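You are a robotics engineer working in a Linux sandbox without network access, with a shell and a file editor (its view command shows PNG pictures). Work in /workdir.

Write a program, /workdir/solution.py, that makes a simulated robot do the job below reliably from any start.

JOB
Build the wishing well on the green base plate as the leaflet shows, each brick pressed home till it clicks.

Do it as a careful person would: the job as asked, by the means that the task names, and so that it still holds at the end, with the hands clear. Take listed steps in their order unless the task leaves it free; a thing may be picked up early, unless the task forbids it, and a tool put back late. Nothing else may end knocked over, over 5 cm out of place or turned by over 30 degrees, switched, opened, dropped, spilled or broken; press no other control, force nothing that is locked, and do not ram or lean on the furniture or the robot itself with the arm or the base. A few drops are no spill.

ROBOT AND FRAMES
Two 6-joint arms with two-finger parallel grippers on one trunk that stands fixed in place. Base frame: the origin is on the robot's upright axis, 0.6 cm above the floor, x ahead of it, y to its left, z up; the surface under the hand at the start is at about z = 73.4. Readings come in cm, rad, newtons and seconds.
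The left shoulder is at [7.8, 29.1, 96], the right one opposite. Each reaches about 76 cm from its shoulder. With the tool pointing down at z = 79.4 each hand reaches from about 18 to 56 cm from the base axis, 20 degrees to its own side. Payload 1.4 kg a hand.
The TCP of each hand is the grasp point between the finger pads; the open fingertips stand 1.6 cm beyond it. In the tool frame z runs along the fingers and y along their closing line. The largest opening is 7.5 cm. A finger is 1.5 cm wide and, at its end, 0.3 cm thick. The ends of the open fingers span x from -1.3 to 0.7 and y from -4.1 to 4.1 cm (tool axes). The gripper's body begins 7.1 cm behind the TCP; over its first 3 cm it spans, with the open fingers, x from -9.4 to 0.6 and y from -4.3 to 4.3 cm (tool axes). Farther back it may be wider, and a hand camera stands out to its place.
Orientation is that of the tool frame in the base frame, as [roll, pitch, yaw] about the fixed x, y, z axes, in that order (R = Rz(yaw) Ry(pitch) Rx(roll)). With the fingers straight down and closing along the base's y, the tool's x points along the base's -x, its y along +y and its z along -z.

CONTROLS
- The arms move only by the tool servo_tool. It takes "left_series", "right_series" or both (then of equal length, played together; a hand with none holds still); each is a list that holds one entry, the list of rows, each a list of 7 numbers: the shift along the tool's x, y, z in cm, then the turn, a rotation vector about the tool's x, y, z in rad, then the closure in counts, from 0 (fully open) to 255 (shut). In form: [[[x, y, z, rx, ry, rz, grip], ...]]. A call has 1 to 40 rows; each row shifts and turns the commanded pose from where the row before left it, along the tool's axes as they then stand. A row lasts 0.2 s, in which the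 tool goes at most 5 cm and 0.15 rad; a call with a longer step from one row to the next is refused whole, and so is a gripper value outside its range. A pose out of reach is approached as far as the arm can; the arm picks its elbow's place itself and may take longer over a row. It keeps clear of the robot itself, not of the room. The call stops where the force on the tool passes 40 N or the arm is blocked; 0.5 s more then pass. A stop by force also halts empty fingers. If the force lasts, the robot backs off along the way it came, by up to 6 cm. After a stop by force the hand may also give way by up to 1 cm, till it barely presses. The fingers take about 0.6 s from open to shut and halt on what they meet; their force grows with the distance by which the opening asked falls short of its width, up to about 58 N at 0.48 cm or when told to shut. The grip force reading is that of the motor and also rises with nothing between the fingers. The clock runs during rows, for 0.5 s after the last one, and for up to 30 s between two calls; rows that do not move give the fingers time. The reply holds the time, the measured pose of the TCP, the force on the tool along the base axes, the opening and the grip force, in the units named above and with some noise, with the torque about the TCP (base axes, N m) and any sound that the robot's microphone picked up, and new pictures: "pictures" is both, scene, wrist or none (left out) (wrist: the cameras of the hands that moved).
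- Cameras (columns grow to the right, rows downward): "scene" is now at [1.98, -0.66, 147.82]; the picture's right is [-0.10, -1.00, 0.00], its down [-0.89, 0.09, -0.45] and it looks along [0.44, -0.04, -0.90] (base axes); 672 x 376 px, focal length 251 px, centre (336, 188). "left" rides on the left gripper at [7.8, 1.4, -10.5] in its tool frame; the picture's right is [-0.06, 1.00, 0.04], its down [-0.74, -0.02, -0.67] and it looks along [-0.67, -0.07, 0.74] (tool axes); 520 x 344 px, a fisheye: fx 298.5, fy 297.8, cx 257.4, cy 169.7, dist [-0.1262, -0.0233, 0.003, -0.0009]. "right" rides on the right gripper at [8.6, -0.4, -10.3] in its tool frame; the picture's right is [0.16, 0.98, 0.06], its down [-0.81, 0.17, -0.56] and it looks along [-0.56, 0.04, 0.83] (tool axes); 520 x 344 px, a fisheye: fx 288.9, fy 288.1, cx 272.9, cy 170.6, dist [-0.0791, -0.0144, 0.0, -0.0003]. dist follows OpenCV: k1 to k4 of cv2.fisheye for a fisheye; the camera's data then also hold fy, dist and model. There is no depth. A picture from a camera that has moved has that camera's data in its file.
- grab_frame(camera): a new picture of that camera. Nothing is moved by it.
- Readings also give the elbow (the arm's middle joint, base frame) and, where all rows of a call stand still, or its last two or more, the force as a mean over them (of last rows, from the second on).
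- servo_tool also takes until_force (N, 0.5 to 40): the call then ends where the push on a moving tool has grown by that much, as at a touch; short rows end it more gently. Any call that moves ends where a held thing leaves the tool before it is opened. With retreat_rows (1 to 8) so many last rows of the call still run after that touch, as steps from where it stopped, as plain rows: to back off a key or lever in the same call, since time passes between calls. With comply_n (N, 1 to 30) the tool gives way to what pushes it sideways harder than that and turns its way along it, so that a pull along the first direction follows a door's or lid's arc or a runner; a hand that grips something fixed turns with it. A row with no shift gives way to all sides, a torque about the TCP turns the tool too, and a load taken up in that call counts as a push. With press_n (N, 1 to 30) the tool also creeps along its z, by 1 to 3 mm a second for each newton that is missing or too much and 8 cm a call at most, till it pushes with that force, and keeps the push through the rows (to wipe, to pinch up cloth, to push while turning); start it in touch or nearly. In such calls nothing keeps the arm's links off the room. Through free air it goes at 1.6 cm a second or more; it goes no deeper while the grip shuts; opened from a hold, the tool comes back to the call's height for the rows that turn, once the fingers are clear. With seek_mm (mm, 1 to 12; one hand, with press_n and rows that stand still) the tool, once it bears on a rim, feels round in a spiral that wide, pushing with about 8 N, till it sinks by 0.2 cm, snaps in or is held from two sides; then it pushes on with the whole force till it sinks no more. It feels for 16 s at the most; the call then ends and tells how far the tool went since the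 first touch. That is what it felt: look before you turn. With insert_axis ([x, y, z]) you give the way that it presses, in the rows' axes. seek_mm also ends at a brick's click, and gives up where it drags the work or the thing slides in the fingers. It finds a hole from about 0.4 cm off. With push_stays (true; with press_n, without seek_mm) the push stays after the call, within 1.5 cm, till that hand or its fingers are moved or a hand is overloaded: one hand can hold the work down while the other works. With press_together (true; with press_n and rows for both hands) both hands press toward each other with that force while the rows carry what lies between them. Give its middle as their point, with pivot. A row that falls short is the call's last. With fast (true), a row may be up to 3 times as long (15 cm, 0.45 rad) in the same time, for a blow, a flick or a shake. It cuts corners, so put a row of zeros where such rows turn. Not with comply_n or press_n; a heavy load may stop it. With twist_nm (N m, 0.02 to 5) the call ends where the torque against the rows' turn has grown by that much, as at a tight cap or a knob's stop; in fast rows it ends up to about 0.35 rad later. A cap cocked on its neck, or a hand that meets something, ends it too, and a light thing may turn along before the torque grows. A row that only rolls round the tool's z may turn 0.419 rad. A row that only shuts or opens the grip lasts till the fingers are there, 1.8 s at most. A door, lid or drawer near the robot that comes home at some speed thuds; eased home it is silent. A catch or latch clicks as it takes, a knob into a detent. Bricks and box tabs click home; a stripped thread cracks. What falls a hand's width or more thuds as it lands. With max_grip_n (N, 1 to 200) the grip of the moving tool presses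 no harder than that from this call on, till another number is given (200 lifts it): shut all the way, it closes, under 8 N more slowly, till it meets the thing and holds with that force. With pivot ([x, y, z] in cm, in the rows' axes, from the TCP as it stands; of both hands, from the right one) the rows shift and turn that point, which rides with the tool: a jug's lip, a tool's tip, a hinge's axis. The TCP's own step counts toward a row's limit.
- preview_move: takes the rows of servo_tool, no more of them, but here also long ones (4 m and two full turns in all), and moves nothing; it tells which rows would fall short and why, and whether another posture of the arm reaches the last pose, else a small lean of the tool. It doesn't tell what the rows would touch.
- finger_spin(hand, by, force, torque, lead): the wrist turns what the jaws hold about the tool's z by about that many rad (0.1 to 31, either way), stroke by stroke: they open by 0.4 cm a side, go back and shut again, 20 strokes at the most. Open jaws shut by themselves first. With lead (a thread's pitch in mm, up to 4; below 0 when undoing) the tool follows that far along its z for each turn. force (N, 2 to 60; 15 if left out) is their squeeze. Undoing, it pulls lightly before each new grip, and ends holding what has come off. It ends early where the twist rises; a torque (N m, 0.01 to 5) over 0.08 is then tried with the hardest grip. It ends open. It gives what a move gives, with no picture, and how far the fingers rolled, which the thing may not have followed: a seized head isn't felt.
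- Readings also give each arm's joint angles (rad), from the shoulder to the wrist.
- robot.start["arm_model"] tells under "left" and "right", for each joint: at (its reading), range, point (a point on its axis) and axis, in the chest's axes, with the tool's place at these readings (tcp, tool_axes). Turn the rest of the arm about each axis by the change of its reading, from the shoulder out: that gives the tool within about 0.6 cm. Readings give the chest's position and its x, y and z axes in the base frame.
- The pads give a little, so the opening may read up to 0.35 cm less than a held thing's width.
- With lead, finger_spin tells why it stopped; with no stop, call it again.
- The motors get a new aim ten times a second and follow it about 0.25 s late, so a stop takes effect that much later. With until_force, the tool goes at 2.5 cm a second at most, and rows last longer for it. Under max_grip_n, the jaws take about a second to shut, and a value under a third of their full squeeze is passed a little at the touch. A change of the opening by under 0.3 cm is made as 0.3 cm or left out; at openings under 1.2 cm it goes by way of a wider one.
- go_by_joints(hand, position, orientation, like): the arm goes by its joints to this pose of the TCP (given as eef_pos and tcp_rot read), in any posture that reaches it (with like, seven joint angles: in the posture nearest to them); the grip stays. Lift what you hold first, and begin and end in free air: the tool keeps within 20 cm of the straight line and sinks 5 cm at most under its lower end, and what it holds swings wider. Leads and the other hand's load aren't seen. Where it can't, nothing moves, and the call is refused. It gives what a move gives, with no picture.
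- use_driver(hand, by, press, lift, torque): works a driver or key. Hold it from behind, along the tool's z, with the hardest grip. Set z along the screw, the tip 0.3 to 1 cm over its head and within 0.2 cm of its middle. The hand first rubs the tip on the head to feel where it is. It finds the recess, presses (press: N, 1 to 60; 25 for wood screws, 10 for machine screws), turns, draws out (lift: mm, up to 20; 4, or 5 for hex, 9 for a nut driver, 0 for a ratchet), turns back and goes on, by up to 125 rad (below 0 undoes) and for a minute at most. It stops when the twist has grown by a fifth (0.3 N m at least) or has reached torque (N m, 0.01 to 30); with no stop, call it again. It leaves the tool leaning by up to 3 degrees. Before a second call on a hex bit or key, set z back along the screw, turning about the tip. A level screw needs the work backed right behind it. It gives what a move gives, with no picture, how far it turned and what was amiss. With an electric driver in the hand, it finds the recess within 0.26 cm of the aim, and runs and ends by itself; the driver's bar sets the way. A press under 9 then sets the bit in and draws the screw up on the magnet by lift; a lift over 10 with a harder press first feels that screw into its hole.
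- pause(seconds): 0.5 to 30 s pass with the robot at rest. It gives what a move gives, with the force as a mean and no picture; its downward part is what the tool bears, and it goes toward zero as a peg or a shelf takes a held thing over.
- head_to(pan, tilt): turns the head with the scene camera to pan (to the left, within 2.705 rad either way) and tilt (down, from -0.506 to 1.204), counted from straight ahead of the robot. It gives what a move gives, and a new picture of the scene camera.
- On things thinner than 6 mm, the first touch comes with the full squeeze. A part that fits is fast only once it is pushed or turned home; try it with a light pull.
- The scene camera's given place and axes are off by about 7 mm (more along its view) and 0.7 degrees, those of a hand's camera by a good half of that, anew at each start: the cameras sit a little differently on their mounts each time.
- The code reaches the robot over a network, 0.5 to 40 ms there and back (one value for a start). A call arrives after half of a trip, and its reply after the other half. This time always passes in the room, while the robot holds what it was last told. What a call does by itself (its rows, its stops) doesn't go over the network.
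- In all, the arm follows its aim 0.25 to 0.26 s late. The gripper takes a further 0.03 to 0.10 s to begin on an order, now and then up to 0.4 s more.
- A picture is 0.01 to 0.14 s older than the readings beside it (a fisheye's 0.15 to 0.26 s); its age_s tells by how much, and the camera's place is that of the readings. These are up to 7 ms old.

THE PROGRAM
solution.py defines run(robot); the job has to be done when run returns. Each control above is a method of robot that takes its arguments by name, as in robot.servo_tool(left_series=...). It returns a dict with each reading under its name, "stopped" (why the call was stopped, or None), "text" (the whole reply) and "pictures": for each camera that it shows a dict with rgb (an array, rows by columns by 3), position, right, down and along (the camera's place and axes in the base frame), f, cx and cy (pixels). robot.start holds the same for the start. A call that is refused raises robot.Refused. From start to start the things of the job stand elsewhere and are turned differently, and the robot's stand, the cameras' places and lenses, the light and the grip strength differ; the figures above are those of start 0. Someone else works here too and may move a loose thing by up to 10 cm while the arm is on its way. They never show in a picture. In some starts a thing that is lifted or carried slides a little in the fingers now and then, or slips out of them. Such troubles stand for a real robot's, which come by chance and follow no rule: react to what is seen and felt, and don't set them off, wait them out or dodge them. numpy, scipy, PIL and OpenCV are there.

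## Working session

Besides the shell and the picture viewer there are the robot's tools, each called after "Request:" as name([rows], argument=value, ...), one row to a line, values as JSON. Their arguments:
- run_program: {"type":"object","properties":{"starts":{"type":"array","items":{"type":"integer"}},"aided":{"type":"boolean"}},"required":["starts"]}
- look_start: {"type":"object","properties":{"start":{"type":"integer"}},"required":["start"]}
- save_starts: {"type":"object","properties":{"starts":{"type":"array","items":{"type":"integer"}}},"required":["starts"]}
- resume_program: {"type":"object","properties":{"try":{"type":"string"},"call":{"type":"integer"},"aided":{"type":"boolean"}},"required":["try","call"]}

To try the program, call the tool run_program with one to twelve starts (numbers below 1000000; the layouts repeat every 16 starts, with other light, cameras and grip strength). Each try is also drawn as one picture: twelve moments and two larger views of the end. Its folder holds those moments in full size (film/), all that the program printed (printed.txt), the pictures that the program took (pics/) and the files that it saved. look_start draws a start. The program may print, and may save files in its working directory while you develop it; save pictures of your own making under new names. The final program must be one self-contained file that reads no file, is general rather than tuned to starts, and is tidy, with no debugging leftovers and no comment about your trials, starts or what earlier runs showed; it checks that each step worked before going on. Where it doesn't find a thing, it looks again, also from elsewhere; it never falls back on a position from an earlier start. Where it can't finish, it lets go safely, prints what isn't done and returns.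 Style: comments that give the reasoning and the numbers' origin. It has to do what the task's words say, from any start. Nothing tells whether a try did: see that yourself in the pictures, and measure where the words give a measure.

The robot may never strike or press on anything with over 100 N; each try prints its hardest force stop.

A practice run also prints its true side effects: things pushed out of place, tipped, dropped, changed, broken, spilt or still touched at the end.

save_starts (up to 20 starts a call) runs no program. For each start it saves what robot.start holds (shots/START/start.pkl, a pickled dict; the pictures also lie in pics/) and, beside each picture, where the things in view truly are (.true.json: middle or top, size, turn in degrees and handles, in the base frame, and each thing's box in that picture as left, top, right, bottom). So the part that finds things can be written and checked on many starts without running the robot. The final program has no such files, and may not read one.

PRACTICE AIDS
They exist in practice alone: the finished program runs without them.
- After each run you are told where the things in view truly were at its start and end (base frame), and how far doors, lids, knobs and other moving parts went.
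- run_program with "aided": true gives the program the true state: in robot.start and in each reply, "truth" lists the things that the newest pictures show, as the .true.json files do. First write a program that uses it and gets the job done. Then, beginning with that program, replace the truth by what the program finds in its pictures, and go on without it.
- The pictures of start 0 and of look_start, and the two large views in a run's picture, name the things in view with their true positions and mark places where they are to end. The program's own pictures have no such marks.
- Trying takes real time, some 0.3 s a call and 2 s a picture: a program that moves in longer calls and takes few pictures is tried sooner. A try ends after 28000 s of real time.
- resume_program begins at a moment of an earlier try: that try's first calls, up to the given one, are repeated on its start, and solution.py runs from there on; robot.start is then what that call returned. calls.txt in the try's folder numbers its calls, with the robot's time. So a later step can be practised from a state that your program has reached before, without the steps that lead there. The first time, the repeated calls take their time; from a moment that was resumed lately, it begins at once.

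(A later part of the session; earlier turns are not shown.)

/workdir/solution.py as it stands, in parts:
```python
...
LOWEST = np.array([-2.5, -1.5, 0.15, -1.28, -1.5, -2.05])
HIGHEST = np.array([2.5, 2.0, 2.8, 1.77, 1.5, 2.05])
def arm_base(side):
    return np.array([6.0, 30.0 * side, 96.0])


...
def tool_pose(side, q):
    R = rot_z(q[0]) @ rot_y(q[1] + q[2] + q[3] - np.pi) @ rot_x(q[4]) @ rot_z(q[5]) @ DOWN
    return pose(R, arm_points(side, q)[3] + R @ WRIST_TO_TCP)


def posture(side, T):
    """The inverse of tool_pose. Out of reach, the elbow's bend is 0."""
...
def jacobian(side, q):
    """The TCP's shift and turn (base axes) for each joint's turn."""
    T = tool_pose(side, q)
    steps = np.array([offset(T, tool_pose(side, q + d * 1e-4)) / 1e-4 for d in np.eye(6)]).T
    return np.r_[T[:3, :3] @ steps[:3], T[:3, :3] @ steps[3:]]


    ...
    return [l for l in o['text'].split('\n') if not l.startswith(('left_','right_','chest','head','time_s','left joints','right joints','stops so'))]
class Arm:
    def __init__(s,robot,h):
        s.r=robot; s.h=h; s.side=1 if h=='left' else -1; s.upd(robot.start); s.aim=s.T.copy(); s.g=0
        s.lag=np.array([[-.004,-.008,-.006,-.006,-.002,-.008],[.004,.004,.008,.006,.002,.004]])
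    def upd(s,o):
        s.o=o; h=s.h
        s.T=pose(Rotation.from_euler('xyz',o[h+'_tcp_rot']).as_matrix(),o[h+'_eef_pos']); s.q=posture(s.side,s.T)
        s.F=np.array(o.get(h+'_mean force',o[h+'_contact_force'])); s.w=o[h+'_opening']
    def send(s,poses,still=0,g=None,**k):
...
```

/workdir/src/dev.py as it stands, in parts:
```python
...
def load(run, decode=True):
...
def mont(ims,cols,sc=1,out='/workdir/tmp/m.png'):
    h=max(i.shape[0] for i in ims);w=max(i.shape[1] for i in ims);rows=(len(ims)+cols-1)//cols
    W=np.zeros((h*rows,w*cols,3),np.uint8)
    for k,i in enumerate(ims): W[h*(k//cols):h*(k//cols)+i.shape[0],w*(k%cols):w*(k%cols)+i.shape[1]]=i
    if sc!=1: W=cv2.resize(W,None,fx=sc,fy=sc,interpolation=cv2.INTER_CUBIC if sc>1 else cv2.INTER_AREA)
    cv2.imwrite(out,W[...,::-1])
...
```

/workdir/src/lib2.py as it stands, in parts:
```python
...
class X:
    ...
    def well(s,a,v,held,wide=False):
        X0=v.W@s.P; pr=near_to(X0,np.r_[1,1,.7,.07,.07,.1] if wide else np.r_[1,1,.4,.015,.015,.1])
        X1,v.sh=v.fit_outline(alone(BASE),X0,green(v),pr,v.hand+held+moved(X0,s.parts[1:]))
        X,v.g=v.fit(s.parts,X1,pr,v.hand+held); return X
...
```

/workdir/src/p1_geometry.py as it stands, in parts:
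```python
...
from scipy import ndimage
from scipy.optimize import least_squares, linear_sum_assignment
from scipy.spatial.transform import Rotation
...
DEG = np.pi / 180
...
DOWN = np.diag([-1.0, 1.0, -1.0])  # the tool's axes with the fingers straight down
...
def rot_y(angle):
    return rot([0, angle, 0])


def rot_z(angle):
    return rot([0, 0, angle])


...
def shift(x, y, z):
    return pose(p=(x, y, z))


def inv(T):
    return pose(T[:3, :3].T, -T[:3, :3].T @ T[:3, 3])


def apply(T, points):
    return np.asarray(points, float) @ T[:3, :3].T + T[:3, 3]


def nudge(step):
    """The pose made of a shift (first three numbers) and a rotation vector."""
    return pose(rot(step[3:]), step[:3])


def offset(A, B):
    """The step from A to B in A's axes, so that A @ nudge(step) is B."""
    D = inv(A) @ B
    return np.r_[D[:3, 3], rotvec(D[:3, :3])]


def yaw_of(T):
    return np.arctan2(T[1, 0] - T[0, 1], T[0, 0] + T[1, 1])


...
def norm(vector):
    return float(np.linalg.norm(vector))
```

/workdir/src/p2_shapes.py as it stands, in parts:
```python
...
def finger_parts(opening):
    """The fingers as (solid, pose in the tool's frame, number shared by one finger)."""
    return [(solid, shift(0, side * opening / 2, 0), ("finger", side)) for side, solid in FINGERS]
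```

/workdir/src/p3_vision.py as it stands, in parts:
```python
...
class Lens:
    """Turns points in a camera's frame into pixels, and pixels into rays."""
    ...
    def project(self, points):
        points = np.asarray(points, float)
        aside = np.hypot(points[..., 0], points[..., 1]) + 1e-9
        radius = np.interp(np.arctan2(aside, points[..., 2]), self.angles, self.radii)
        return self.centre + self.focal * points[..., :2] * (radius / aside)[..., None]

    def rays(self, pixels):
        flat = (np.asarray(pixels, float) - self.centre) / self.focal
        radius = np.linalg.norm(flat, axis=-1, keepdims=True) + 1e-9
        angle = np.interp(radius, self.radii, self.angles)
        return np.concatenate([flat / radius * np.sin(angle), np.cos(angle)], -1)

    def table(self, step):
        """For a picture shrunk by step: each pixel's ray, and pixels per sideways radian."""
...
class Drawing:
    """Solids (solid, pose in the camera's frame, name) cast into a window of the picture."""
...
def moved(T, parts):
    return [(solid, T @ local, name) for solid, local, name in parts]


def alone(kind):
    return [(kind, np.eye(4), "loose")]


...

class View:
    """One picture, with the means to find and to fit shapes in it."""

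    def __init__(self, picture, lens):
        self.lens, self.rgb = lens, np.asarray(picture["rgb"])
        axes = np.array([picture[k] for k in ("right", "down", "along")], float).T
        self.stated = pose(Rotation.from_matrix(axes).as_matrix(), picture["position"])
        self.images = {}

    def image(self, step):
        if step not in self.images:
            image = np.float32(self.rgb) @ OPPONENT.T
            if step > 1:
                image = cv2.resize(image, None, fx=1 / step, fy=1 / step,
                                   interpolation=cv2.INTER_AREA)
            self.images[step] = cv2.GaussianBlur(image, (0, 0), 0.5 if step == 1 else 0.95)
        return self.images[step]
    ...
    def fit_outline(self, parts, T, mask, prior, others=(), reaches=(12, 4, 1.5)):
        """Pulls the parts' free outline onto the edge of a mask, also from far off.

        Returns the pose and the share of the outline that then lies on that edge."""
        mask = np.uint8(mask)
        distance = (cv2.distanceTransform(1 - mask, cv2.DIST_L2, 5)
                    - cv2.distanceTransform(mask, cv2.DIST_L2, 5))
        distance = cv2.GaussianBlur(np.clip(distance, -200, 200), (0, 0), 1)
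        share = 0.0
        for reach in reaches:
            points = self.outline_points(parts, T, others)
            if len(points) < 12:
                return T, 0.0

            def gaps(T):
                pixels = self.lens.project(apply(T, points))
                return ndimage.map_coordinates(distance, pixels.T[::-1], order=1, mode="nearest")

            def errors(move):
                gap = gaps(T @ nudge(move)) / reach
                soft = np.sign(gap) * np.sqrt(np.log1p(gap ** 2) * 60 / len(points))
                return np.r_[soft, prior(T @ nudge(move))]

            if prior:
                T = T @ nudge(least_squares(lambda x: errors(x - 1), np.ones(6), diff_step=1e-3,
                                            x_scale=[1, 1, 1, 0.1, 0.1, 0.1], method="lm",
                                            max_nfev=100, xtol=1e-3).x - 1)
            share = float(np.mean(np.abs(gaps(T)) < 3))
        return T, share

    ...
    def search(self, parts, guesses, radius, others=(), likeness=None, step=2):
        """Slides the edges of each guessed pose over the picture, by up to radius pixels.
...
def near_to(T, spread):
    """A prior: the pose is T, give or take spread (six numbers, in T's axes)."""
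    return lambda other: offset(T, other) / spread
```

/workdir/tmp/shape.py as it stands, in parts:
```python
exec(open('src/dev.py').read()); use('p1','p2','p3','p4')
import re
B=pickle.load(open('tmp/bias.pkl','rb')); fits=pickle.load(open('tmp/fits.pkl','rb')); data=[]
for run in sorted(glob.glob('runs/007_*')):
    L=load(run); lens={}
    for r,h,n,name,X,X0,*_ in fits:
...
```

```bash
cd /workdir && cp src/p5_survey.py tmp/old_survey.py && cat > src/p5_survey.py <<'E'
# --------------------------------------------------------------------------------------
# The lie of the table: the base plate and the tray
# --------------------------------------------------------------------------------------

CELL = 0.25  # of the table's map, in cm; about one pixel of the scene camera
AHEAD, ACROSS = np.mgrid[-30:30:CELL, -60:60:CELL]  # the map's cells
TRAY_FLOOR, TRAY_RIM = 0.5, 0.8  # the floor over the table, and the rim over the floor


def green_mask(view):
    red, green, blue = cv2.split(np.float32(cv2.GaussianBlur(view.rgb, (0, 0), 0.8)))
    mask = np.uint8((green - red > 10 + 0.1 * green) & (green > blue))
    return ndimage.binary_fill_holes(cv2.morphologyEx(mask, cv2.MORPH_CLOSE, np.ones((5, 5))))


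def table_map(view, frame, image):
    """An image of the view as from straight above, on the cells round the frame."""
    cells = np.stack([AHEAD, ACROSS, np.full_like(AHEAD, 0.5)], -1)
    pixels = view.lens.project(apply(inv(view.camera) @ frame, cells))
    return cv2.remap(image, np.float32(pixels), None, cv2.INTER_LINEAR)


def green_square(view, frame):
    """The pose, level with the frame, at which a green square of the base plate's size
    stands out best, and how well it does (0 to 1)."""
    # What is hidden or outside the picture counts as nothing: it may or may not be green.
    green = table_map(view, frame, np.float32((green_mask(view) - 0.3) * view.free))
    cells = np.mgrid[-48:49, -48:49] * CELL
    found = []
    for angle in np.arange(-45, 45, 5) * DEG:
        away = np.abs(np.tensordot(rot_z(-angle)[:2, :2], cells, 1)).max(0) - BASE.half[0]
        inside, round_it = away < 0, np.abs(away - 1) < 1
        match = cv2.filter2D(green, -1, inside / inside.sum() - round_it / round_it.sum())
        peak = np.unravel_index(match.argmax(), match.shape)
        found.append((frame @ pose(rot_z(angle), (AHEAD[peak], ACROSS[peak], 0)), match[peak]))
    return max(found, key=lambda entry: entry[1])


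def creases(image, axis):
    """Sharp lines across an axis of the map; soft shadows give none."""
    order = (2, 0, 0) if axis == 0 else (0, 2, 0)
    return np.linalg.norm(ndimage.gaussian_filter(np.float32(image), (1.3, 1.3, 0), order), axis=2)


def first_line(profile, places, start, end):
    """The place of a profile's first clear peak on the way from start to end."""
    way = int(np.sign(end))
    ahead = np.flatnonzero((places * way > start * way) & (places * way < end * way))[::way]
    calm = np.percentile(profile[ahead], 20)
    rise = (profile - calm).clip(0) + 1e-6
    first = ahead[np.argmax(rise[ahead] >= min(0.45 * rise[ahead].max(), 3))]
    near = np.abs(places - places[first] - 0.5 * way) < 0.9
    return np.average(places[near], weights=rise[near] ** 2)


class Tray:
    """The shallow tray round the base plate. The leaflet's stand rises just behind it."""

    def __init__(self, view, plate):
        middle = np.abs(ACROSS[0]) < 28

        def profile(angle):
            image = table_map(view, pose(rot_z(angle), plate[:3, 3]), view.rgb)
            return np.percentile(creases(image[:, middle], 0), 35, axis=1)

        angle, behind = 0.0, np.abs(AHEAD[:, 0] - 14) < 8
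        for step, count in ((1.5, 14), (0.3, 3)):  # the far rim is sharpest at the right angle
            angle = max(angle + np.arange(-count, count + 1) * step * DEG,
                        key=lambda angle: (profile(angle)[behind] ** 2).sum())
        frame = pose(rot_z(angle), plate[:3, 3])
        near, far = (first_line(profile(angle), AHEAD[:, 0], 6 * way, 25 * way) for way in (-1, 1))
        inside = (AHEAD[:, 0] > near + 1) & (AHEAD[:, 0] < far - 1)
        ends = np.percentile(creases(table_map(view, frame, view.rgb)[inside], 1), 25, axis=0)
        right, left = (first_line(ends, ACROSS[0], 10 * way, 55 * way) for way in (-1, 1))
        self.frame = frame @ shift((near + far) / 2, (right + left) / 2, 0)
        self.half = np.array([far - near, left - right]) / 2

    def inset(self, point):
        """How far a point lies within the rim."""
        return (self.half - np.abs(apply(inv(self.frame), point)[:2])).min()

    def ground(self, point):
        """The height of what lies under a point: the tray's floor or the table."""
        return self.frame[2, 3] - TRAY_FLOOR * (self.inset(point) < 0)


E
cat > src/p6_arm.py <<'E'
# --------------------------------------------------------------------------------------
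# Moving an arm
# --------------------------------------------------------------------------------------

# Each joint acts as a spring toward its aim (N cm per rad, from the force readings under
# load), and its friction stops it about this short of the aim (rad).
STIFFNESS = np.array([8000, 8000, 8000, 1000, 1000, 1000])
FRICTION = np.array([0.004, 0.006, 0.007, 0.006, 0.002, 0.006])
WIDEST = 7.5  # the fingers' opening


class Trouble(Exception):
    """A step has not worked out. It may be tried again after a new look."""


def tool_tip(T):
    return apply(T, [0, 0, TIP_Z])


class Arm:
    """One arm. Its poses are true ones, as far as the joints' bias is known."""

    def __init__(self, robot, name, side):
        self.robot, self.name, self.side = robot, name, side
        self.bias = np.zeros(6)  # the true angles less the read ones
        self.lag = np.array([-FRICTION, FRICTION])
        self.gap = WIDEST  # the opening that the next move asks for
        self.load = None  # the brick in the fingers, with its pose in the tool's frame
        self.sounds = []
        self.read(robot.start)
        self.aim = self.stated
        picture = robot.start["pictures"][name]
        self.lens = Lens(picture)
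        self.stated_mount = self.mount = inv(self.stated) @ camera_pose(picture)

    def read(self, reply):
        turn = Rotation.from_euler("xyz", reply[self.name + "_tcp_rot"])
        self.stated = pose(turn.as_matrix(), reply[self.name + "_eef_pos"])
        self.q = posture(self.side, self.stated)
        self.opening = reply[self.name + "_opening"]
        self.sounds += re.findall("click|pop", str(reply.get("heard")))

    @property
    def pose(self):
        return tool_pose(self.side, self.q + self.bias)

    def angles(self, T):
        """What the joints read with the tool truly at T."""
        return posture(self.side, T) - self.bias

    def leeway(self, T):
        q = posture(self.side, T)
        return min(leeway(q), leeway(q - self.bias))

    def play(self, postures=(), pace=2.0, still=0, pictures="none"):
        """Moves the aim through these joint angles at that pace (cm a row), then waits."""
        closure, rows, aims = int(round(255 * (1 - self.gap / WIDEST))), [], [self.aim]
        for q in postures:
            start, end = posture(self.side, aims[-1]), np.clip(q, LOWEST - 0.03, HIGHEST + 0.03)
            step = offset(aims[-1], tool_pose(self.side, end))
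            count = int(max(norm(step[:3]) / pace, norm(step[3:]) / 0.12)) + 1
            aims += [tool_pose(self.side, q) for q in np.linspace(start, end, count + 1)[1:]]
        aims += [aims[-1]] * still
        for before, after in zip(aims, aims[1:]):
            rows.append([*map(float, offset(before, after)), closure])
        for first in range(0, len(rows), 40):
            part = rows[first:first + 40]
            reply = self.robot.servo_tool(**{self.name + "_series": [part]}, pictures=pictures)
            self.read(reply)
            self.aim = aims[first + len(part)]
            fell_short = re.search("out of reach|would meet", reply["text"])
            if reply["stopped"] or fell_short:
                self.aim, self.lost_aim = self.stated, True
                raise Trouble(f"the {self.name} arm stopped ({reply['stopped'] or fell_short[0]})")
        return reply

    def move(self, T, pace=2.0):
        """Goes straight to T."""
        start = tool_pose(self.side, posture(self.side, self.aim) + self.bias)
        step = offset(start, T)
        shares = np.linspace(0, 1, int(norm(step[:3]) / pace * 1.05) + 2)[1:]
        self.play([self.angles(start @ nudge(step * share)) for share in shares], pace)

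    def settle(self, T):
        """Makes a short, exact move: each joint aims beyond its goal by its last lag."""
        goal, joints = self.angles(T), np.arange(6)
        way, needed = np.int32(goal > self.q), np.abs(goal - self.q) > 0.0009
        aim = np.where(needed, goal + self.lag[way, joints], self.q + self.lag.mean(0))
        self.play([aim], pace=0.7)
        lag = np.clip(aim - self.q, -3 * FRICTION, 3 * FRICTION)
        self.lag[way[needed], joints[needed]] = lag[needed]

    def push(self, force, point, q=None, pace=0.6, still=0):
        """Winds the joints' springs up from the angles q, so that the point pushes with just
        that force. Aiming straight beyond it would also push sideways, on so soft a wrist."""
        wrench = np.r_[force, np.cross(point - self.pose[:3, 3], force)]
        torques = jacobian(self.side, self.q + self.bias).T @ wrench
        self.play([(self.q if q is None else q) + torques / STIFFNESS], pace, still)

    def grip(self, gap):
        self.gap = gap
        self.play(still=1)

    def look(self):
        """A picture with the arm at rest."""
        picture = self.play(still=1, pictures="wrist")["pictures"][self.name]
        hand = moved(inv(self.mount), finger_parts(self.opening) + [(PALM, np.eye(4), "palm")])
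        return View(picture, self.lens, self.pose @ self.mount, hand)

    def find_mount(self, view):
        """Finds where the camera truly sits from the dark fingers in its picture."""
        bright = cv2.GaussianBlur(view.rgb, (0, 0), 1).max(2)
        rows, cols = np.array(bright.shape) // 5
        dark = bright < cv2.threshold(bright[rows:-rows, cols:-cols], 0, 1, cv2.THRESH_OTSU)[0]
        fingers, tool = finger_parts(self.opening), inv(self.stated_mount)

        def prior(T):
            return offset(self.stated_mount, inv(T)) / [0.5, 0.5, 0.7, 0.005, 0.005, 0.005]

        tool, share = view.fit_outline(fingers, tool, dark & ~green_mask(view), prior,
                                       [(PALM, tool, "palm")])
        tool, gain = view.fit(fingers, tool, prior, [(PALM, tool, "palm")])
        return inv(tool), share * gain


E
python - <<'E'
import re
p='/workdir/src/p3_vision.py'; s=open(p).read()
s=s.replace('''class View:
    """One picture, with the means to find and to fit shapes in it."""

    def __init__(self, picture, lens):
        self.lens, self.rgb = lens, np.asarray(picture["rgb"])
        axes = np.array([picture[k] for k in ("right", "down", "along")], float).T
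        self.stated = pose(Rotation.from_matrix(axes).as_matrix(), picture["position"])
        self.images = {}
''','''def camera_pose(picture):
    axes = np.array([picture[k] for k in ("right", "down", "along")], float).T
    return pose(Rotation.from_matrix(axes).as_matrix(), picture["position"])


class View:
    """One picture, with the means to find and to fit shapes in it.

    hand holds the parts of the gripper that stand in the picture, in the camera's frame."""

    def __init__(self, picture, lens, camera, hand=()):
        self.lens, self.rgb = lens, np.asarray(picture["rgb"])
        self.camera, self.hand = camera, list(hand)
        self.images = {}

    @cached_property
    def free(self):
        """1 for the pixels that show the room, 0 for the hand and a fisheye's black corners."""
        size = np.array(self.lens.size) // 2
        hidden = np.uint8(Drawing(self.lens, 2, (0, 0, *size), self.hand).part >= 0)
        hidden = cv2.resize(hidden, self.lens.size, interpolation=cv2.INTER_NEAREST)
        hidden |= cv2.morphologyEx(np.uint8(self.rgb.max(2) < 8), cv2.MORPH_OPEN, np.ones((7, 7)))
        return np.float32(cv2.dilate(hidden, np.ones((5, 5))) == 0)
''')
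open(p,'w').write(s)
p='/workdir/src/p1_geometry.py'; s=open(p).read()
s='import re\nfrom functools import cached_property\n\n'+s.replace('least_squares, linear_sum_assignment','least_squares')
s=s.replace('''def inv(T):''','''def raised(T, height):
    return shift(0, 0, height) @ T


def inv(T):''')
open(p,'w').write(s)
E
cat > src/p8_plan.py <<'E'
# --------------------------------------------------------------------------------------
# Room for the hand, and the choice of a grasp
# --------------------------------------------------------------------------------------

class Obstacles:
    """Boxes (pose of the middle, half sizes, whether it is a cylinder) to keep clear of."""

    def __init__(self, boxes):
        self.inverse = np.array([inv(T)[:3] for T, _, _ in boxes])
        self.half = np.array([half for _, half, _ in boxes], float)[:, :, None]
        self.round = np.array([is_round for _, _, is_round in boxes])

    def gaps(self, T, balls):
        """For each box, its distance from the nearest of some balls (x, y, z, radius) at T."""
        local = self.inverse[:, :, :3] @ apply(T, balls[:, :3]).T + self.inverse[:, :, 3:]
        local[self.round, 0] = np.hypot(local[self.round, 0], local[self.round, 1])
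        local[self.round, 1] = 0
        beyond = np.abs(local) - self.half
        distance = np.linalg.norm(beyond.clip(0), axis=1) + beyond.max(1).clip(max=0)
        return (distance - balls[:, 3]).min(1)

    def gap(self, T, balls):
        return self.gaps(T, balls).min()


def brick_boxes(kind, T):
    """A brick's body and the block of its studs."""
    is_round, (hx, hy), inset = kind.form == "round", kind.half, PITCH / 2 - STUD_R
    return [(T @ shift(0, 0, kind.height / 2), (hx, hy, kind.height / 2), is_round),
            (T @ shift(0, 0, kind.top / 2), (hx - inset, hy - inset, kind.top / 2), is_round)]


# The robot's own cross beam, which carries the shoulders.
ROBOT_BOXES = [(shift(0, 0, 69), (14.7, 41, 20), False)]


def tray_boxes(tray):
    """The tray's rim, and the leaflet, whose foot is 3.5 cm behind it and which leans back."""
    hx, hy = tray.half
    leaflet = tray.frame @ shift(hx + 3.5, 0, -TRAY_FLOOR) @ pose(rot_y(30 * DEG))
    return ([(tray.frame @ shift(way * hx, 0, 0), (0.35, hy, TRAY_RIM), False) for way in (-1, 1)]
            + [(tray.frame @ shift(0, way * hy, 0), (hx, 0.35, TRAY_RIM), False) for way in (-1, 1)]
            + [(leaflet @ shift(10, 0, 15), (10, hy, 15), False)])


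def hand_balls(arm, opening, load=None):
    """The hand as points on the fingers' outer faces and on its load, and as balls (with a
    margin) for the gripper's body and the camera."""
    balls = [(x, y, -6.5, 1.8) for x in (-9, -6, -3, 0) for y in (-4.5, -1.5, 1.5, 4.5)]
    balls += [(*arm.mount[:3, 3], 3.2), (-4.4, 0, -12, 4.5)]
    for up in (0, 0.45, 0.9, 1.4, 2, 3, 4.2, 5.5):
        out = opening / 2 + max(thickness + growth * up for thickness, growth in FINGER_TAPERS)
        across = np.linspace(FINGER_BACK - FINGER_SLANT * up, FINGER_FRONT, 3)
        balls += [(x, way * out, TIP_Z - up, 0) for x in across for way in (-1, 1)]
    if load:
        corners = apply(load.pose, load.kind.corners)
        balls += [(*(a + b) / 2, 0) for a, b in combinations_with_replacement(corners, 2)]
    return np.array(balls)


E
sed -i 's/^from functools import cached_property/from functools import cached_property\nfrom itertools import combinations_with_replacement, product/' src/p1_geometry.py
cat > src/p9_site.py <<'E'
# --------------------------------------------------------------------------------------
# The building site: what stands where, and the ways between
# --------------------------------------------------------------------------------------

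TABLE_Z = 73.4  # the task's rough figure; the true height is found in the hands' pictures
BIAS_SPREAD = np.array([1.3, 1.6, 2.2, 2.7, 1.5, 2.2]) * DEG  # makes "2 to 6 degrees" in all


class Site:
    """Knows the arms, the base plate with what is built on it, and the loose bricks."""

    def __init__(self, robot):
        self.robot = robot
        self.arms = [Arm(robot, "left", 1), Arm(robot, "right", -1)]
        self.working = list(self.arms)  # the arms that are not parked
        self.plate = self.tray = None
        self.well = [(BASE, np.eye(4), 0)]  # as parts, in the base plate's frame
        self.stock = []

    def obstacles(self, without=None):
        boxes = list(ROBOT_BOXES)
        if self.tray:
            boxes += tray_boxes(self.tray)
            for kind, T, _ in moved(self.plate, self.well):
                boxes += brick_boxes(kind, T)
        for brick in self.stock:
            if brick is not without:
                boxes += brick_boxes(brick.kind, brick.pose)
        return Obstacles(boxes)

    def fly(self, arm, goal):
        """Goes up, over all that is in the way, and straight down to the goal."""
        start, obstacles = arm.pose, self.obstacles()
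        balls = hand_balls(arm, max(arm.gap, arm.opening), arm.load)
        ends = posture(arm.side, start), posture(arm.side, goal)
        count = int(max(norm((goal - start)[:2, 3]) / 2.2, np.abs(np.diff(ends, axis=0)).max() / 0.1))
        path = [tool_pose(arm.side, q) for q in np.linspace(*ends, count + 2)]
        heights = np.linspace(start[2, 3], goal[2, 3], len(path))
        if arm.load:  # a brick is carried no higher than need be
            heights[:] = heights.min()
        for i, T in enumerate(path):
            while (heights[i] < TABLE_Z + 30
                   and obstacles.gap(raised(T, heights[i] - T[2, 3]), balls) < 1.6):
                heights[i] += 0.5
        heights = ndimage.maximum_filter1d(heights, 5)  # the lagging arm cuts corners
        path = [raised(T, height - T[2, 3]) for T, height in zip(path, heights)]
        arm.move(*path, goal, pace=3.2)

    def park(self, arm):
        """Takes the hand out to its side, clear of the table and of the scene camera's view."""
        outward = rot_z(1.3 * arm.side)
        self.fly(arm, pose(outward @ DOWN, arm_base(arm.side) + outward @ [22, 0, -1]))
        self.working.remove(arm)

    def travel(self, arm, goal):
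        """Only one arm is over the table at a time, so the two cannot meet."""
        for other in self.working[:]:
            if other is not arm:
                self.park(other)
        self.working = [arm]
        self.fly(arm, goal)

    def gaze(self, arm, point, distance, yaw=None, tilt=0):
        """Takes a picture with the point that far off, above the fingers in the picture."""
        yaw = bearing(arm, point) if yaw is None else yaw
        ray = arm.lens.rays(arm.lens.centre * (1, 0.55))
        obstacles, balls = self.obstacles(), hand_balls(arm, WIDEST, arm.load)
        for further, tilt in product(range(0, 20, 4), sorted(range(-20, 50, 5),
                                                             key=lambda t: abs(t - tilt))):
            T = (pose(rot_z(yaw) @ rot_y(-tilt * DEG) @ DOWN, point)
                 @ shift(*-apply(arm.mount, ray * (distance + further))))
            if arm.leeway(T) > 0.08 and obstacles.gap(T, balls) > 2 and tool_tip(T)[2] > point[2] + 6:
                self.travel(arm, T)
                return arm.look()
        raise Trouble("there is no place to look from")

    def nearest_arm(self, point):
        return min(self.arms, key=lambda arm: norm(point - arm_base(arm.side)))

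    def overlook(self):
        """Finds the base plate and the tray with the scene camera."""
        for arm in self.working[:]:
            self.park(arm)
        frame = shift(45, 0, TABLE_Z + TRAY_FLOOR) if self.plate is None else self.plate
        for pan, tilt in ((0, 1.05), (-0.5, 0.95), (0.5, 0.95)):
            picture = self.robot.head_to(pan=pan, tilt=tilt)["pictures"]["scene"]
            view = View(picture, Lens(picture), camera_pose(picture))
            plate, match = green_square(view, frame)
            if match > 0.45:
                self.plate = plate
                return view
        raise Trouble("the green base plate is nowhere to be seen")

    def see_well(self, view, held=(), lean=0.015):
        """Measures the base plate's pose, with all that is built on it, in a hand's picture."""
        green, hiding = green_mask(view), view.hand + list(held)

        def starts():
            yield self.plate
            yield green_square(view, self.plate)[0]  # it is loose, and may have been moved

        for start in starts():
            T = inv(view.camera) @ start
            prior = near_to(T, [1, 1, 0.7, lean, lean, 0.1])
            T, share = view.fit_outline(alone(BASE), T, green, prior, hiding + moved(T, self.well[1:]))
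            log("   well share %.2f" % share) if share < 0.8 else None
            if share > 0.6:
                T, gain = view.fit(self.well, T, prior, hiding)
                return view.camera @ T
        raise Trouble("the base plate is not where it was")

    def get_bearings(self):
        """Finds each joint's bias, and the base plate's pose, from pictures of the level plate.

        The postures differ widely, so that each joint shows in them."""
        scene = self.overlook()
        self.tray, sights = Tray(scene, self.plate), []
        for arm in sorted(self.arms, key=lambda arm: -norm(self.plate[:3, 3] - arm_base(arm.side))):
            arm.gap, mounts = 5.1, []
            for roll, tilt, distance in ((0, -15, 33), (1.2, 0, 22), (0, 30, 26), (-1.2, 0, 22)):
                middle = self.plate[:3, 3]
                view = self.gaze(arm, middle, distance, bearing(arm, middle) + roll, tilt)
                mounts.append(arm.find_mount(view))
                log(" mount", arm.name, fmt(offset(arm.stated_mount, mounts[-1][0])), mounts[-1][1])
                sights.append((arm, arm.q, inv(view.camera) @ self.see_well(view, lean=0.07)))
            steps = [offset(arm.stated_mount, mount) for mount, _ in mounts]
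            arm.mount = arm.stated_mount @ nudge(np.median(steps, axis=0))
        eye = scene.camera[:3, 3]
        sight_line = (self.plate[:3, 3] - eye) / norm(self.plate[:3, 3] - eye)

        def errors(x):
            plate, bias = pose(rot_z(x[3]), x[:3]), dict(zip(self.arms, x[4:].reshape(2, 6)))
            misfits = [offset(plate, tool_pose(arm.side, q + bias[arm]) @ arm.mount @ seen)
                       / [0.12, 0.12, 0.15, 0.006, 0.006, 0.005] for arm, q, seen in sights]
            return np.r_[np.ravel(misfits), (x[4:].reshape(2, 6) / BIAS_SPREAD).ravel(),
                         np.cross(x[:3] - eye, sight_line) / 1.2]

        fit = least_squares(errors, np.r_[self.plate[:3, 3], yaw_of(self.plate), np.zeros(12)],
                            x_scale="jac", loss="soft_l1")
        log("bearings", fit.x[:4], np.degrees(fit.x[4:]).round(1), "cost", fit.cost, "worst", np.abs(fit.fun).max())
        log(fit.fun[:48].reshape(8, 6).T.round(1))
        if np.abs(fit.fun).max() > 7:
            raise Trouble("the pictures of the base plate disagree")
        for arm, bias in zip(self.arms, fit.x[4:].reshape(2, 6)):
            arm.bias = bias
        # The tray is measured anew, at the true height and with the plate as its landmark.
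        seen_at = eye + sight_line * (fit.x[2] - eye[2]) / sight_line[2]
        scene.camera = shift(*fit.x[:3] - seen_at) @ scene.camera
        self.plate = pose(rot_z(fit.x[3]), fit.x[:3])
        self.tray = Tray(scene, self.plate)

E
python - <<'E'
p='/workdir/src/p6_arm.py'; s=open(p).read()
a=s.index('    def move(self'); b=s.index('    def settle')
s=s[:a]+'''    def move(self, *path, pace=2.0):
        """Goes straight from pose to pose."""
        postures = []
        start = tool_pose(self.side, posture(self.side, self.aim) + self.bias)
        for A, B in zip((start,) + path, path):
            step = offset(A, B)
            shares = np.linspace(0, 1, int(norm(step[:3]) / pace * 1.05) + 2)[1:]
            postures += [self.angles(A @ nudge(step * share)) for share in shares]
        self.play(postures, pace)

'''+s[b:]
s=s.replace('''class Arm:''','''def bearing(arm, point):
    x, y, _ = point - arm_base(arm.side)
    return np.arctan2(y, x)


class Arm:''')
open(p,'w').write(s)
E
cat > src/rec.py <<'E'

# ---- development recorder (not part of the final program) ----
import pickle as _pk, time as _tm, traceback as _tb
np.set_printoptions(precision=2,suppress=True,linewidth=200)
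_LOG=open('exp.txt','w'); _R=None
def log(*a): print('%3d'%(_R.n if _R else 0),*a,file=_LOG,flush=True)
def fmt(d): return '[%4.1f %4.1f %4.1f|%4.1f %4.1f %4.1f]'%(*d[:3]*10,*np.degrees(d[3:]))
class _Rec:
    def __init__(s, robot):
        s._r=robot; s.start=robot.start; s.Refused=robot.Refused; s.n=0; s.last=robot.start
        s.f=open('log.pkl','wb'); s.put('start',{},robot.start)
    def put(s,name,k,o):
        o=dict(o); o['pictures']={c:{**p,'rgb':cv2.imencode('.png',np.asarray(p['rgb']))[1]} for c,p in (o.get('pictures') or {}).items()}
        _pk.dump((s.n,name,k,o),s.f); s.f.flush()
    def __getattr__(s,name):
        fn=getattr(s._r,name)
        def call(**k):
            o=fn(**k); s.n+=1; s.put(name,k,o); s.last=o
            x=[l for l in o['text'].split('\n') if l and not l.startswith(('left_','right_','chest','head','time_s','left joints','right joints','stops so'))]
            if x or o['stopped']: log('      !',o['stopped'] or '',' | '.join(x)[:300])
            return o
        return call
_ST=open('state.pkl','wb')
_look=Arm.look
def _look2(self):
    v=_look(self); S=globals().get('_S')
    if S: _pk.dump(dict(n=_R.n,arm=self.name,bias=self.bias,mount=self.mount,plate=S.plate,tray=S.tray and (S.tray.frame,S.tray.half),well=[(k.name,T) for k,T,_ in S.well],stock=[(b.kind.name,b.pose) for b in S.stock],load=self.load and (self.load.kind.name,self.load.pose)),_ST); _ST.flush()
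    return v
Arm.look=_look2
_init=Site.__init__
def _init2(self,robot): globals()['_S']=self; _init(self,robot)
Site.__init__=_init2
_run=run
def run(robot):
    global _R
    _R=_Rec(robot); t=_tm.time()
    _run(_R); log('END sim %.0f s cpu %.0f s real %.0f s'%(_R.last['time_s'],_tm.process_time(),_tm.time()-t))
E
cat > tmp/e5.py <<'E'

def run(robot):
    s=Site(robot)
    for i in range(3):
        try: s.get_bearings(); break
        except Trouble as e: log('trouble',e)
    hx,hy=s.tray.half
    for y in (-42,-14,14,42):
        for x in (-hx-8,-hx+6,hx-7)[::1 if y in(-42,14) else -1]:
            p=apply(s.tray.frame,[x,y,0]); a=s.nearest_arm(p); a.gap=WIDEST
            try: s.gaze(a,p,32,yaw_of(s.tray.frame),-10)
            except Trouble as e: log('trouble',e,p)
    # test of resync
    a.move(raised(a.pose,1)); T=a.stated
    robot.go_by_joints(hand=a.name,position=list(map(float,T[:3,3]+[0,0,1.5])),orientation=list(map(float,Rotation.from_matrix(T[:3,:3]).as_euler('xyz')))); a.aim=raised(T,1.5)
    q=posture(a.side,a.aim)
    for d in (1,-1,1,-1):
        a.play([q+d*.04,q],still=1); log('lag',((q-a.q)*1000).round(1))
E
cat src/p[1-9]_*.py tmp/e5.py src/rec.py > solution.py; python -c "
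import ast;ast.parse(open('solution.py').read())"
```

```text
(no output)
```

Request:
run_program(starts=[8], aided=true)

```text
start 8: the program ran to its end; ended at 129 s after 54 calls; force stops 0; side effects: none; picture: runs/012_start8/film.png
truly, at the start (base frame, cm): green base plate middle [38.7, 4.9, 75.7], turned 83.0 degrees; blue two-by-two building tile middle [48.3, -12.7, 75.5], turned -159.0 degrees; grey two-by-six brick middle [38.9, -29.7, 76.4], turned -20.0 degrees; grey two-by-six brick middle [47.2, 28.8, 76.4], turned 178.0 degrees; grey two-by-two brick middle [37.8, 23.5, 76.4], turned -67.0 degrees; grey two-by-two brick middle [42.8, 18.2, 76.4], turned 44.0 degrees; white round brick middle [32.0, 31.4, 76.4], turned 15.0 degrees; white round brick middle [39.8, 35.7, 76.4], turned -30.0 degrees; pink round brick middle [44.2, -23.8, 76.4], turned 162.0 degrees; pink round brick middle [50.1, 11.2, 76.4], turned 108.0 degrees; brown two-by-six building plate middle [36.2, -8.6, 75.7], turned -163.0 degrees; purple two-by-two brick middle [24.2, 36.0, 75.9], turned 138.0 degrees; purple two-by-two sloped brick middle [26.3, -19.8, 75.9], turned -16.0 degrees; purple two-by-two sloped brick middle [27.1, 0.3, 75.9], turned 156.0 degrees; purple two-by-two sloped brick middle [23.4, 28.6, 75.9], turned -32.0 degrees; purple two-by-two sloped brick middle [51.8, -2.7, 76.4], turned 168.0 degrees
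truly, at the end (base frame, cm): green base plate middle [38.7, 4.9, 75.7], turned 83.0 degrees; blue two-by-two building tile middle [48.3, -12.7, 75.5], turned -159.0 degrees; grey two-by-six brick middle [38.9, -29.7, 76.4], turned -20.0 degrees; grey two-by-six brick middle [47.2, 28.8, 76.4], turned 178.0 degrees; grey two-by-two brick middle [37.8, 23.5, 76.4], turned -67.0 degrees; grey two-by-two brick middle [42.8, 18.2, 76.4], turned 44.0 degrees; white round brick middle [32.0, 31.4, 76.4], turned 15.0 degrees; white round brick middle [39.8, 35.7, 76.4], turned -30.0 degrees; pink round brick middle [44.2, -23.8, 76.4], turned 162.0 degrees; pink round brick middle [50.1, 11.2, 76.4], turned 108.0 degrees; brown two-by-six building plate middle [36.2, -8.6, 75.7], turned -163.0 degrees; purple two-by-two brick middle [24.2, 36.0, 75.9], turned 138.0 degrees; purple two-by-two sloped brick middle [26.3, -19.8, 75.9], turned -16.0 degrees; purple two-by-two sloped brick middle [27.1, 0.3, 75.9], turned 156.0 degrees; purple two-by-two sloped brick middle [23.4, 28.6, 75.9], turned -32.0 degrees; purple two-by-two sloped brick middle [51.8, -2.7, 76.4], turned 168.0 degrees
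```

```bash
cd /workdir && cat runs/012_start8/exp.txt; cat > tmp/a.py <<'E'
exec(open('src/dev.py').read())
L=load(12); ims=[p['rgb'][::-1,::-1] for n,c,k,o in L[1:] for h,p in o['pictures'].items() if h!='scene']
mont(ims,5,.6)
E
python tmp/a.py
```

```text
  5  mount right [ 0.4  4.1  9.2|-0.1  0.4  0.2] 123.19431967553795
  7  mount right [-0.3  4.1  9.5|-0.1  0.7  0.0] 117.85869645743534
  9  mount right [-0.2  4.1  9.2|-0.2  0.6  0.0] 100.80960542344556
 11  mount right [ 0.4  4.1  9.1|-0.1  0.4  0.2] 102.12802779034871
 15  mount left [ 2.9 -5.4 -7.5| 0.4  0.4  0.4] 102.20977221037211
 17  mount left [ 3.2 -5.1 -7.3| 0.5  0.3  0.4] 90.28511811755952
 19  mount left [ 2.9 -5.9 -5.4| 0.4  0.2  0.2] 82.73144578426933
 21  mount left [ 3.2 -5.2 -7.2| 0.5  0.3  0.4] 106.73023849708446
 21 bearings [40.41  4.44 74.87 -0.14] [-0.9 -0.8  1.2 -5.6  0.6 -0.2 -0.4  0.2  0.  -2.2 -2.5 -3.9] cost 13.56942465045505 worst 2.0911742423907875
 21 [[-0.5 -0.9  0.7  0.6  0.1  0.4  0.3 -0.8]
 [ 1.1  0.3 -0.6 -0.5  0.6  0.4 -0.5 -0.6]
 [-0.9  0.3  0.6  0.2 -0.2  0.1 -0.8  0.5]
 [ 0.2 -1.   0.1  0.2 -0.4  0.   0.1 -0.4]
 [ 0.6 -0.3 -0.2  0.4  0.8  1.  -0.1 -2.1]
 [ 0.5  1.4 -1.1 -0.8 -1.1  0.5  0.8 -0.2]]
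 51 lag [-11.2  -9.5   3.1  -4.2  -4.1   6.9]
 52 lag [7.5 1.4 4.5 2.7 5.5 0.4]
 53 lag [-4.7 -8.1 -6.2 -2.3 -6.7 -3.9]
 54 lag [ 7.9  7.5  3.3  0.9  6.  -0.7]
 54 END sim 129 s cpu 5 s real 130 s
```

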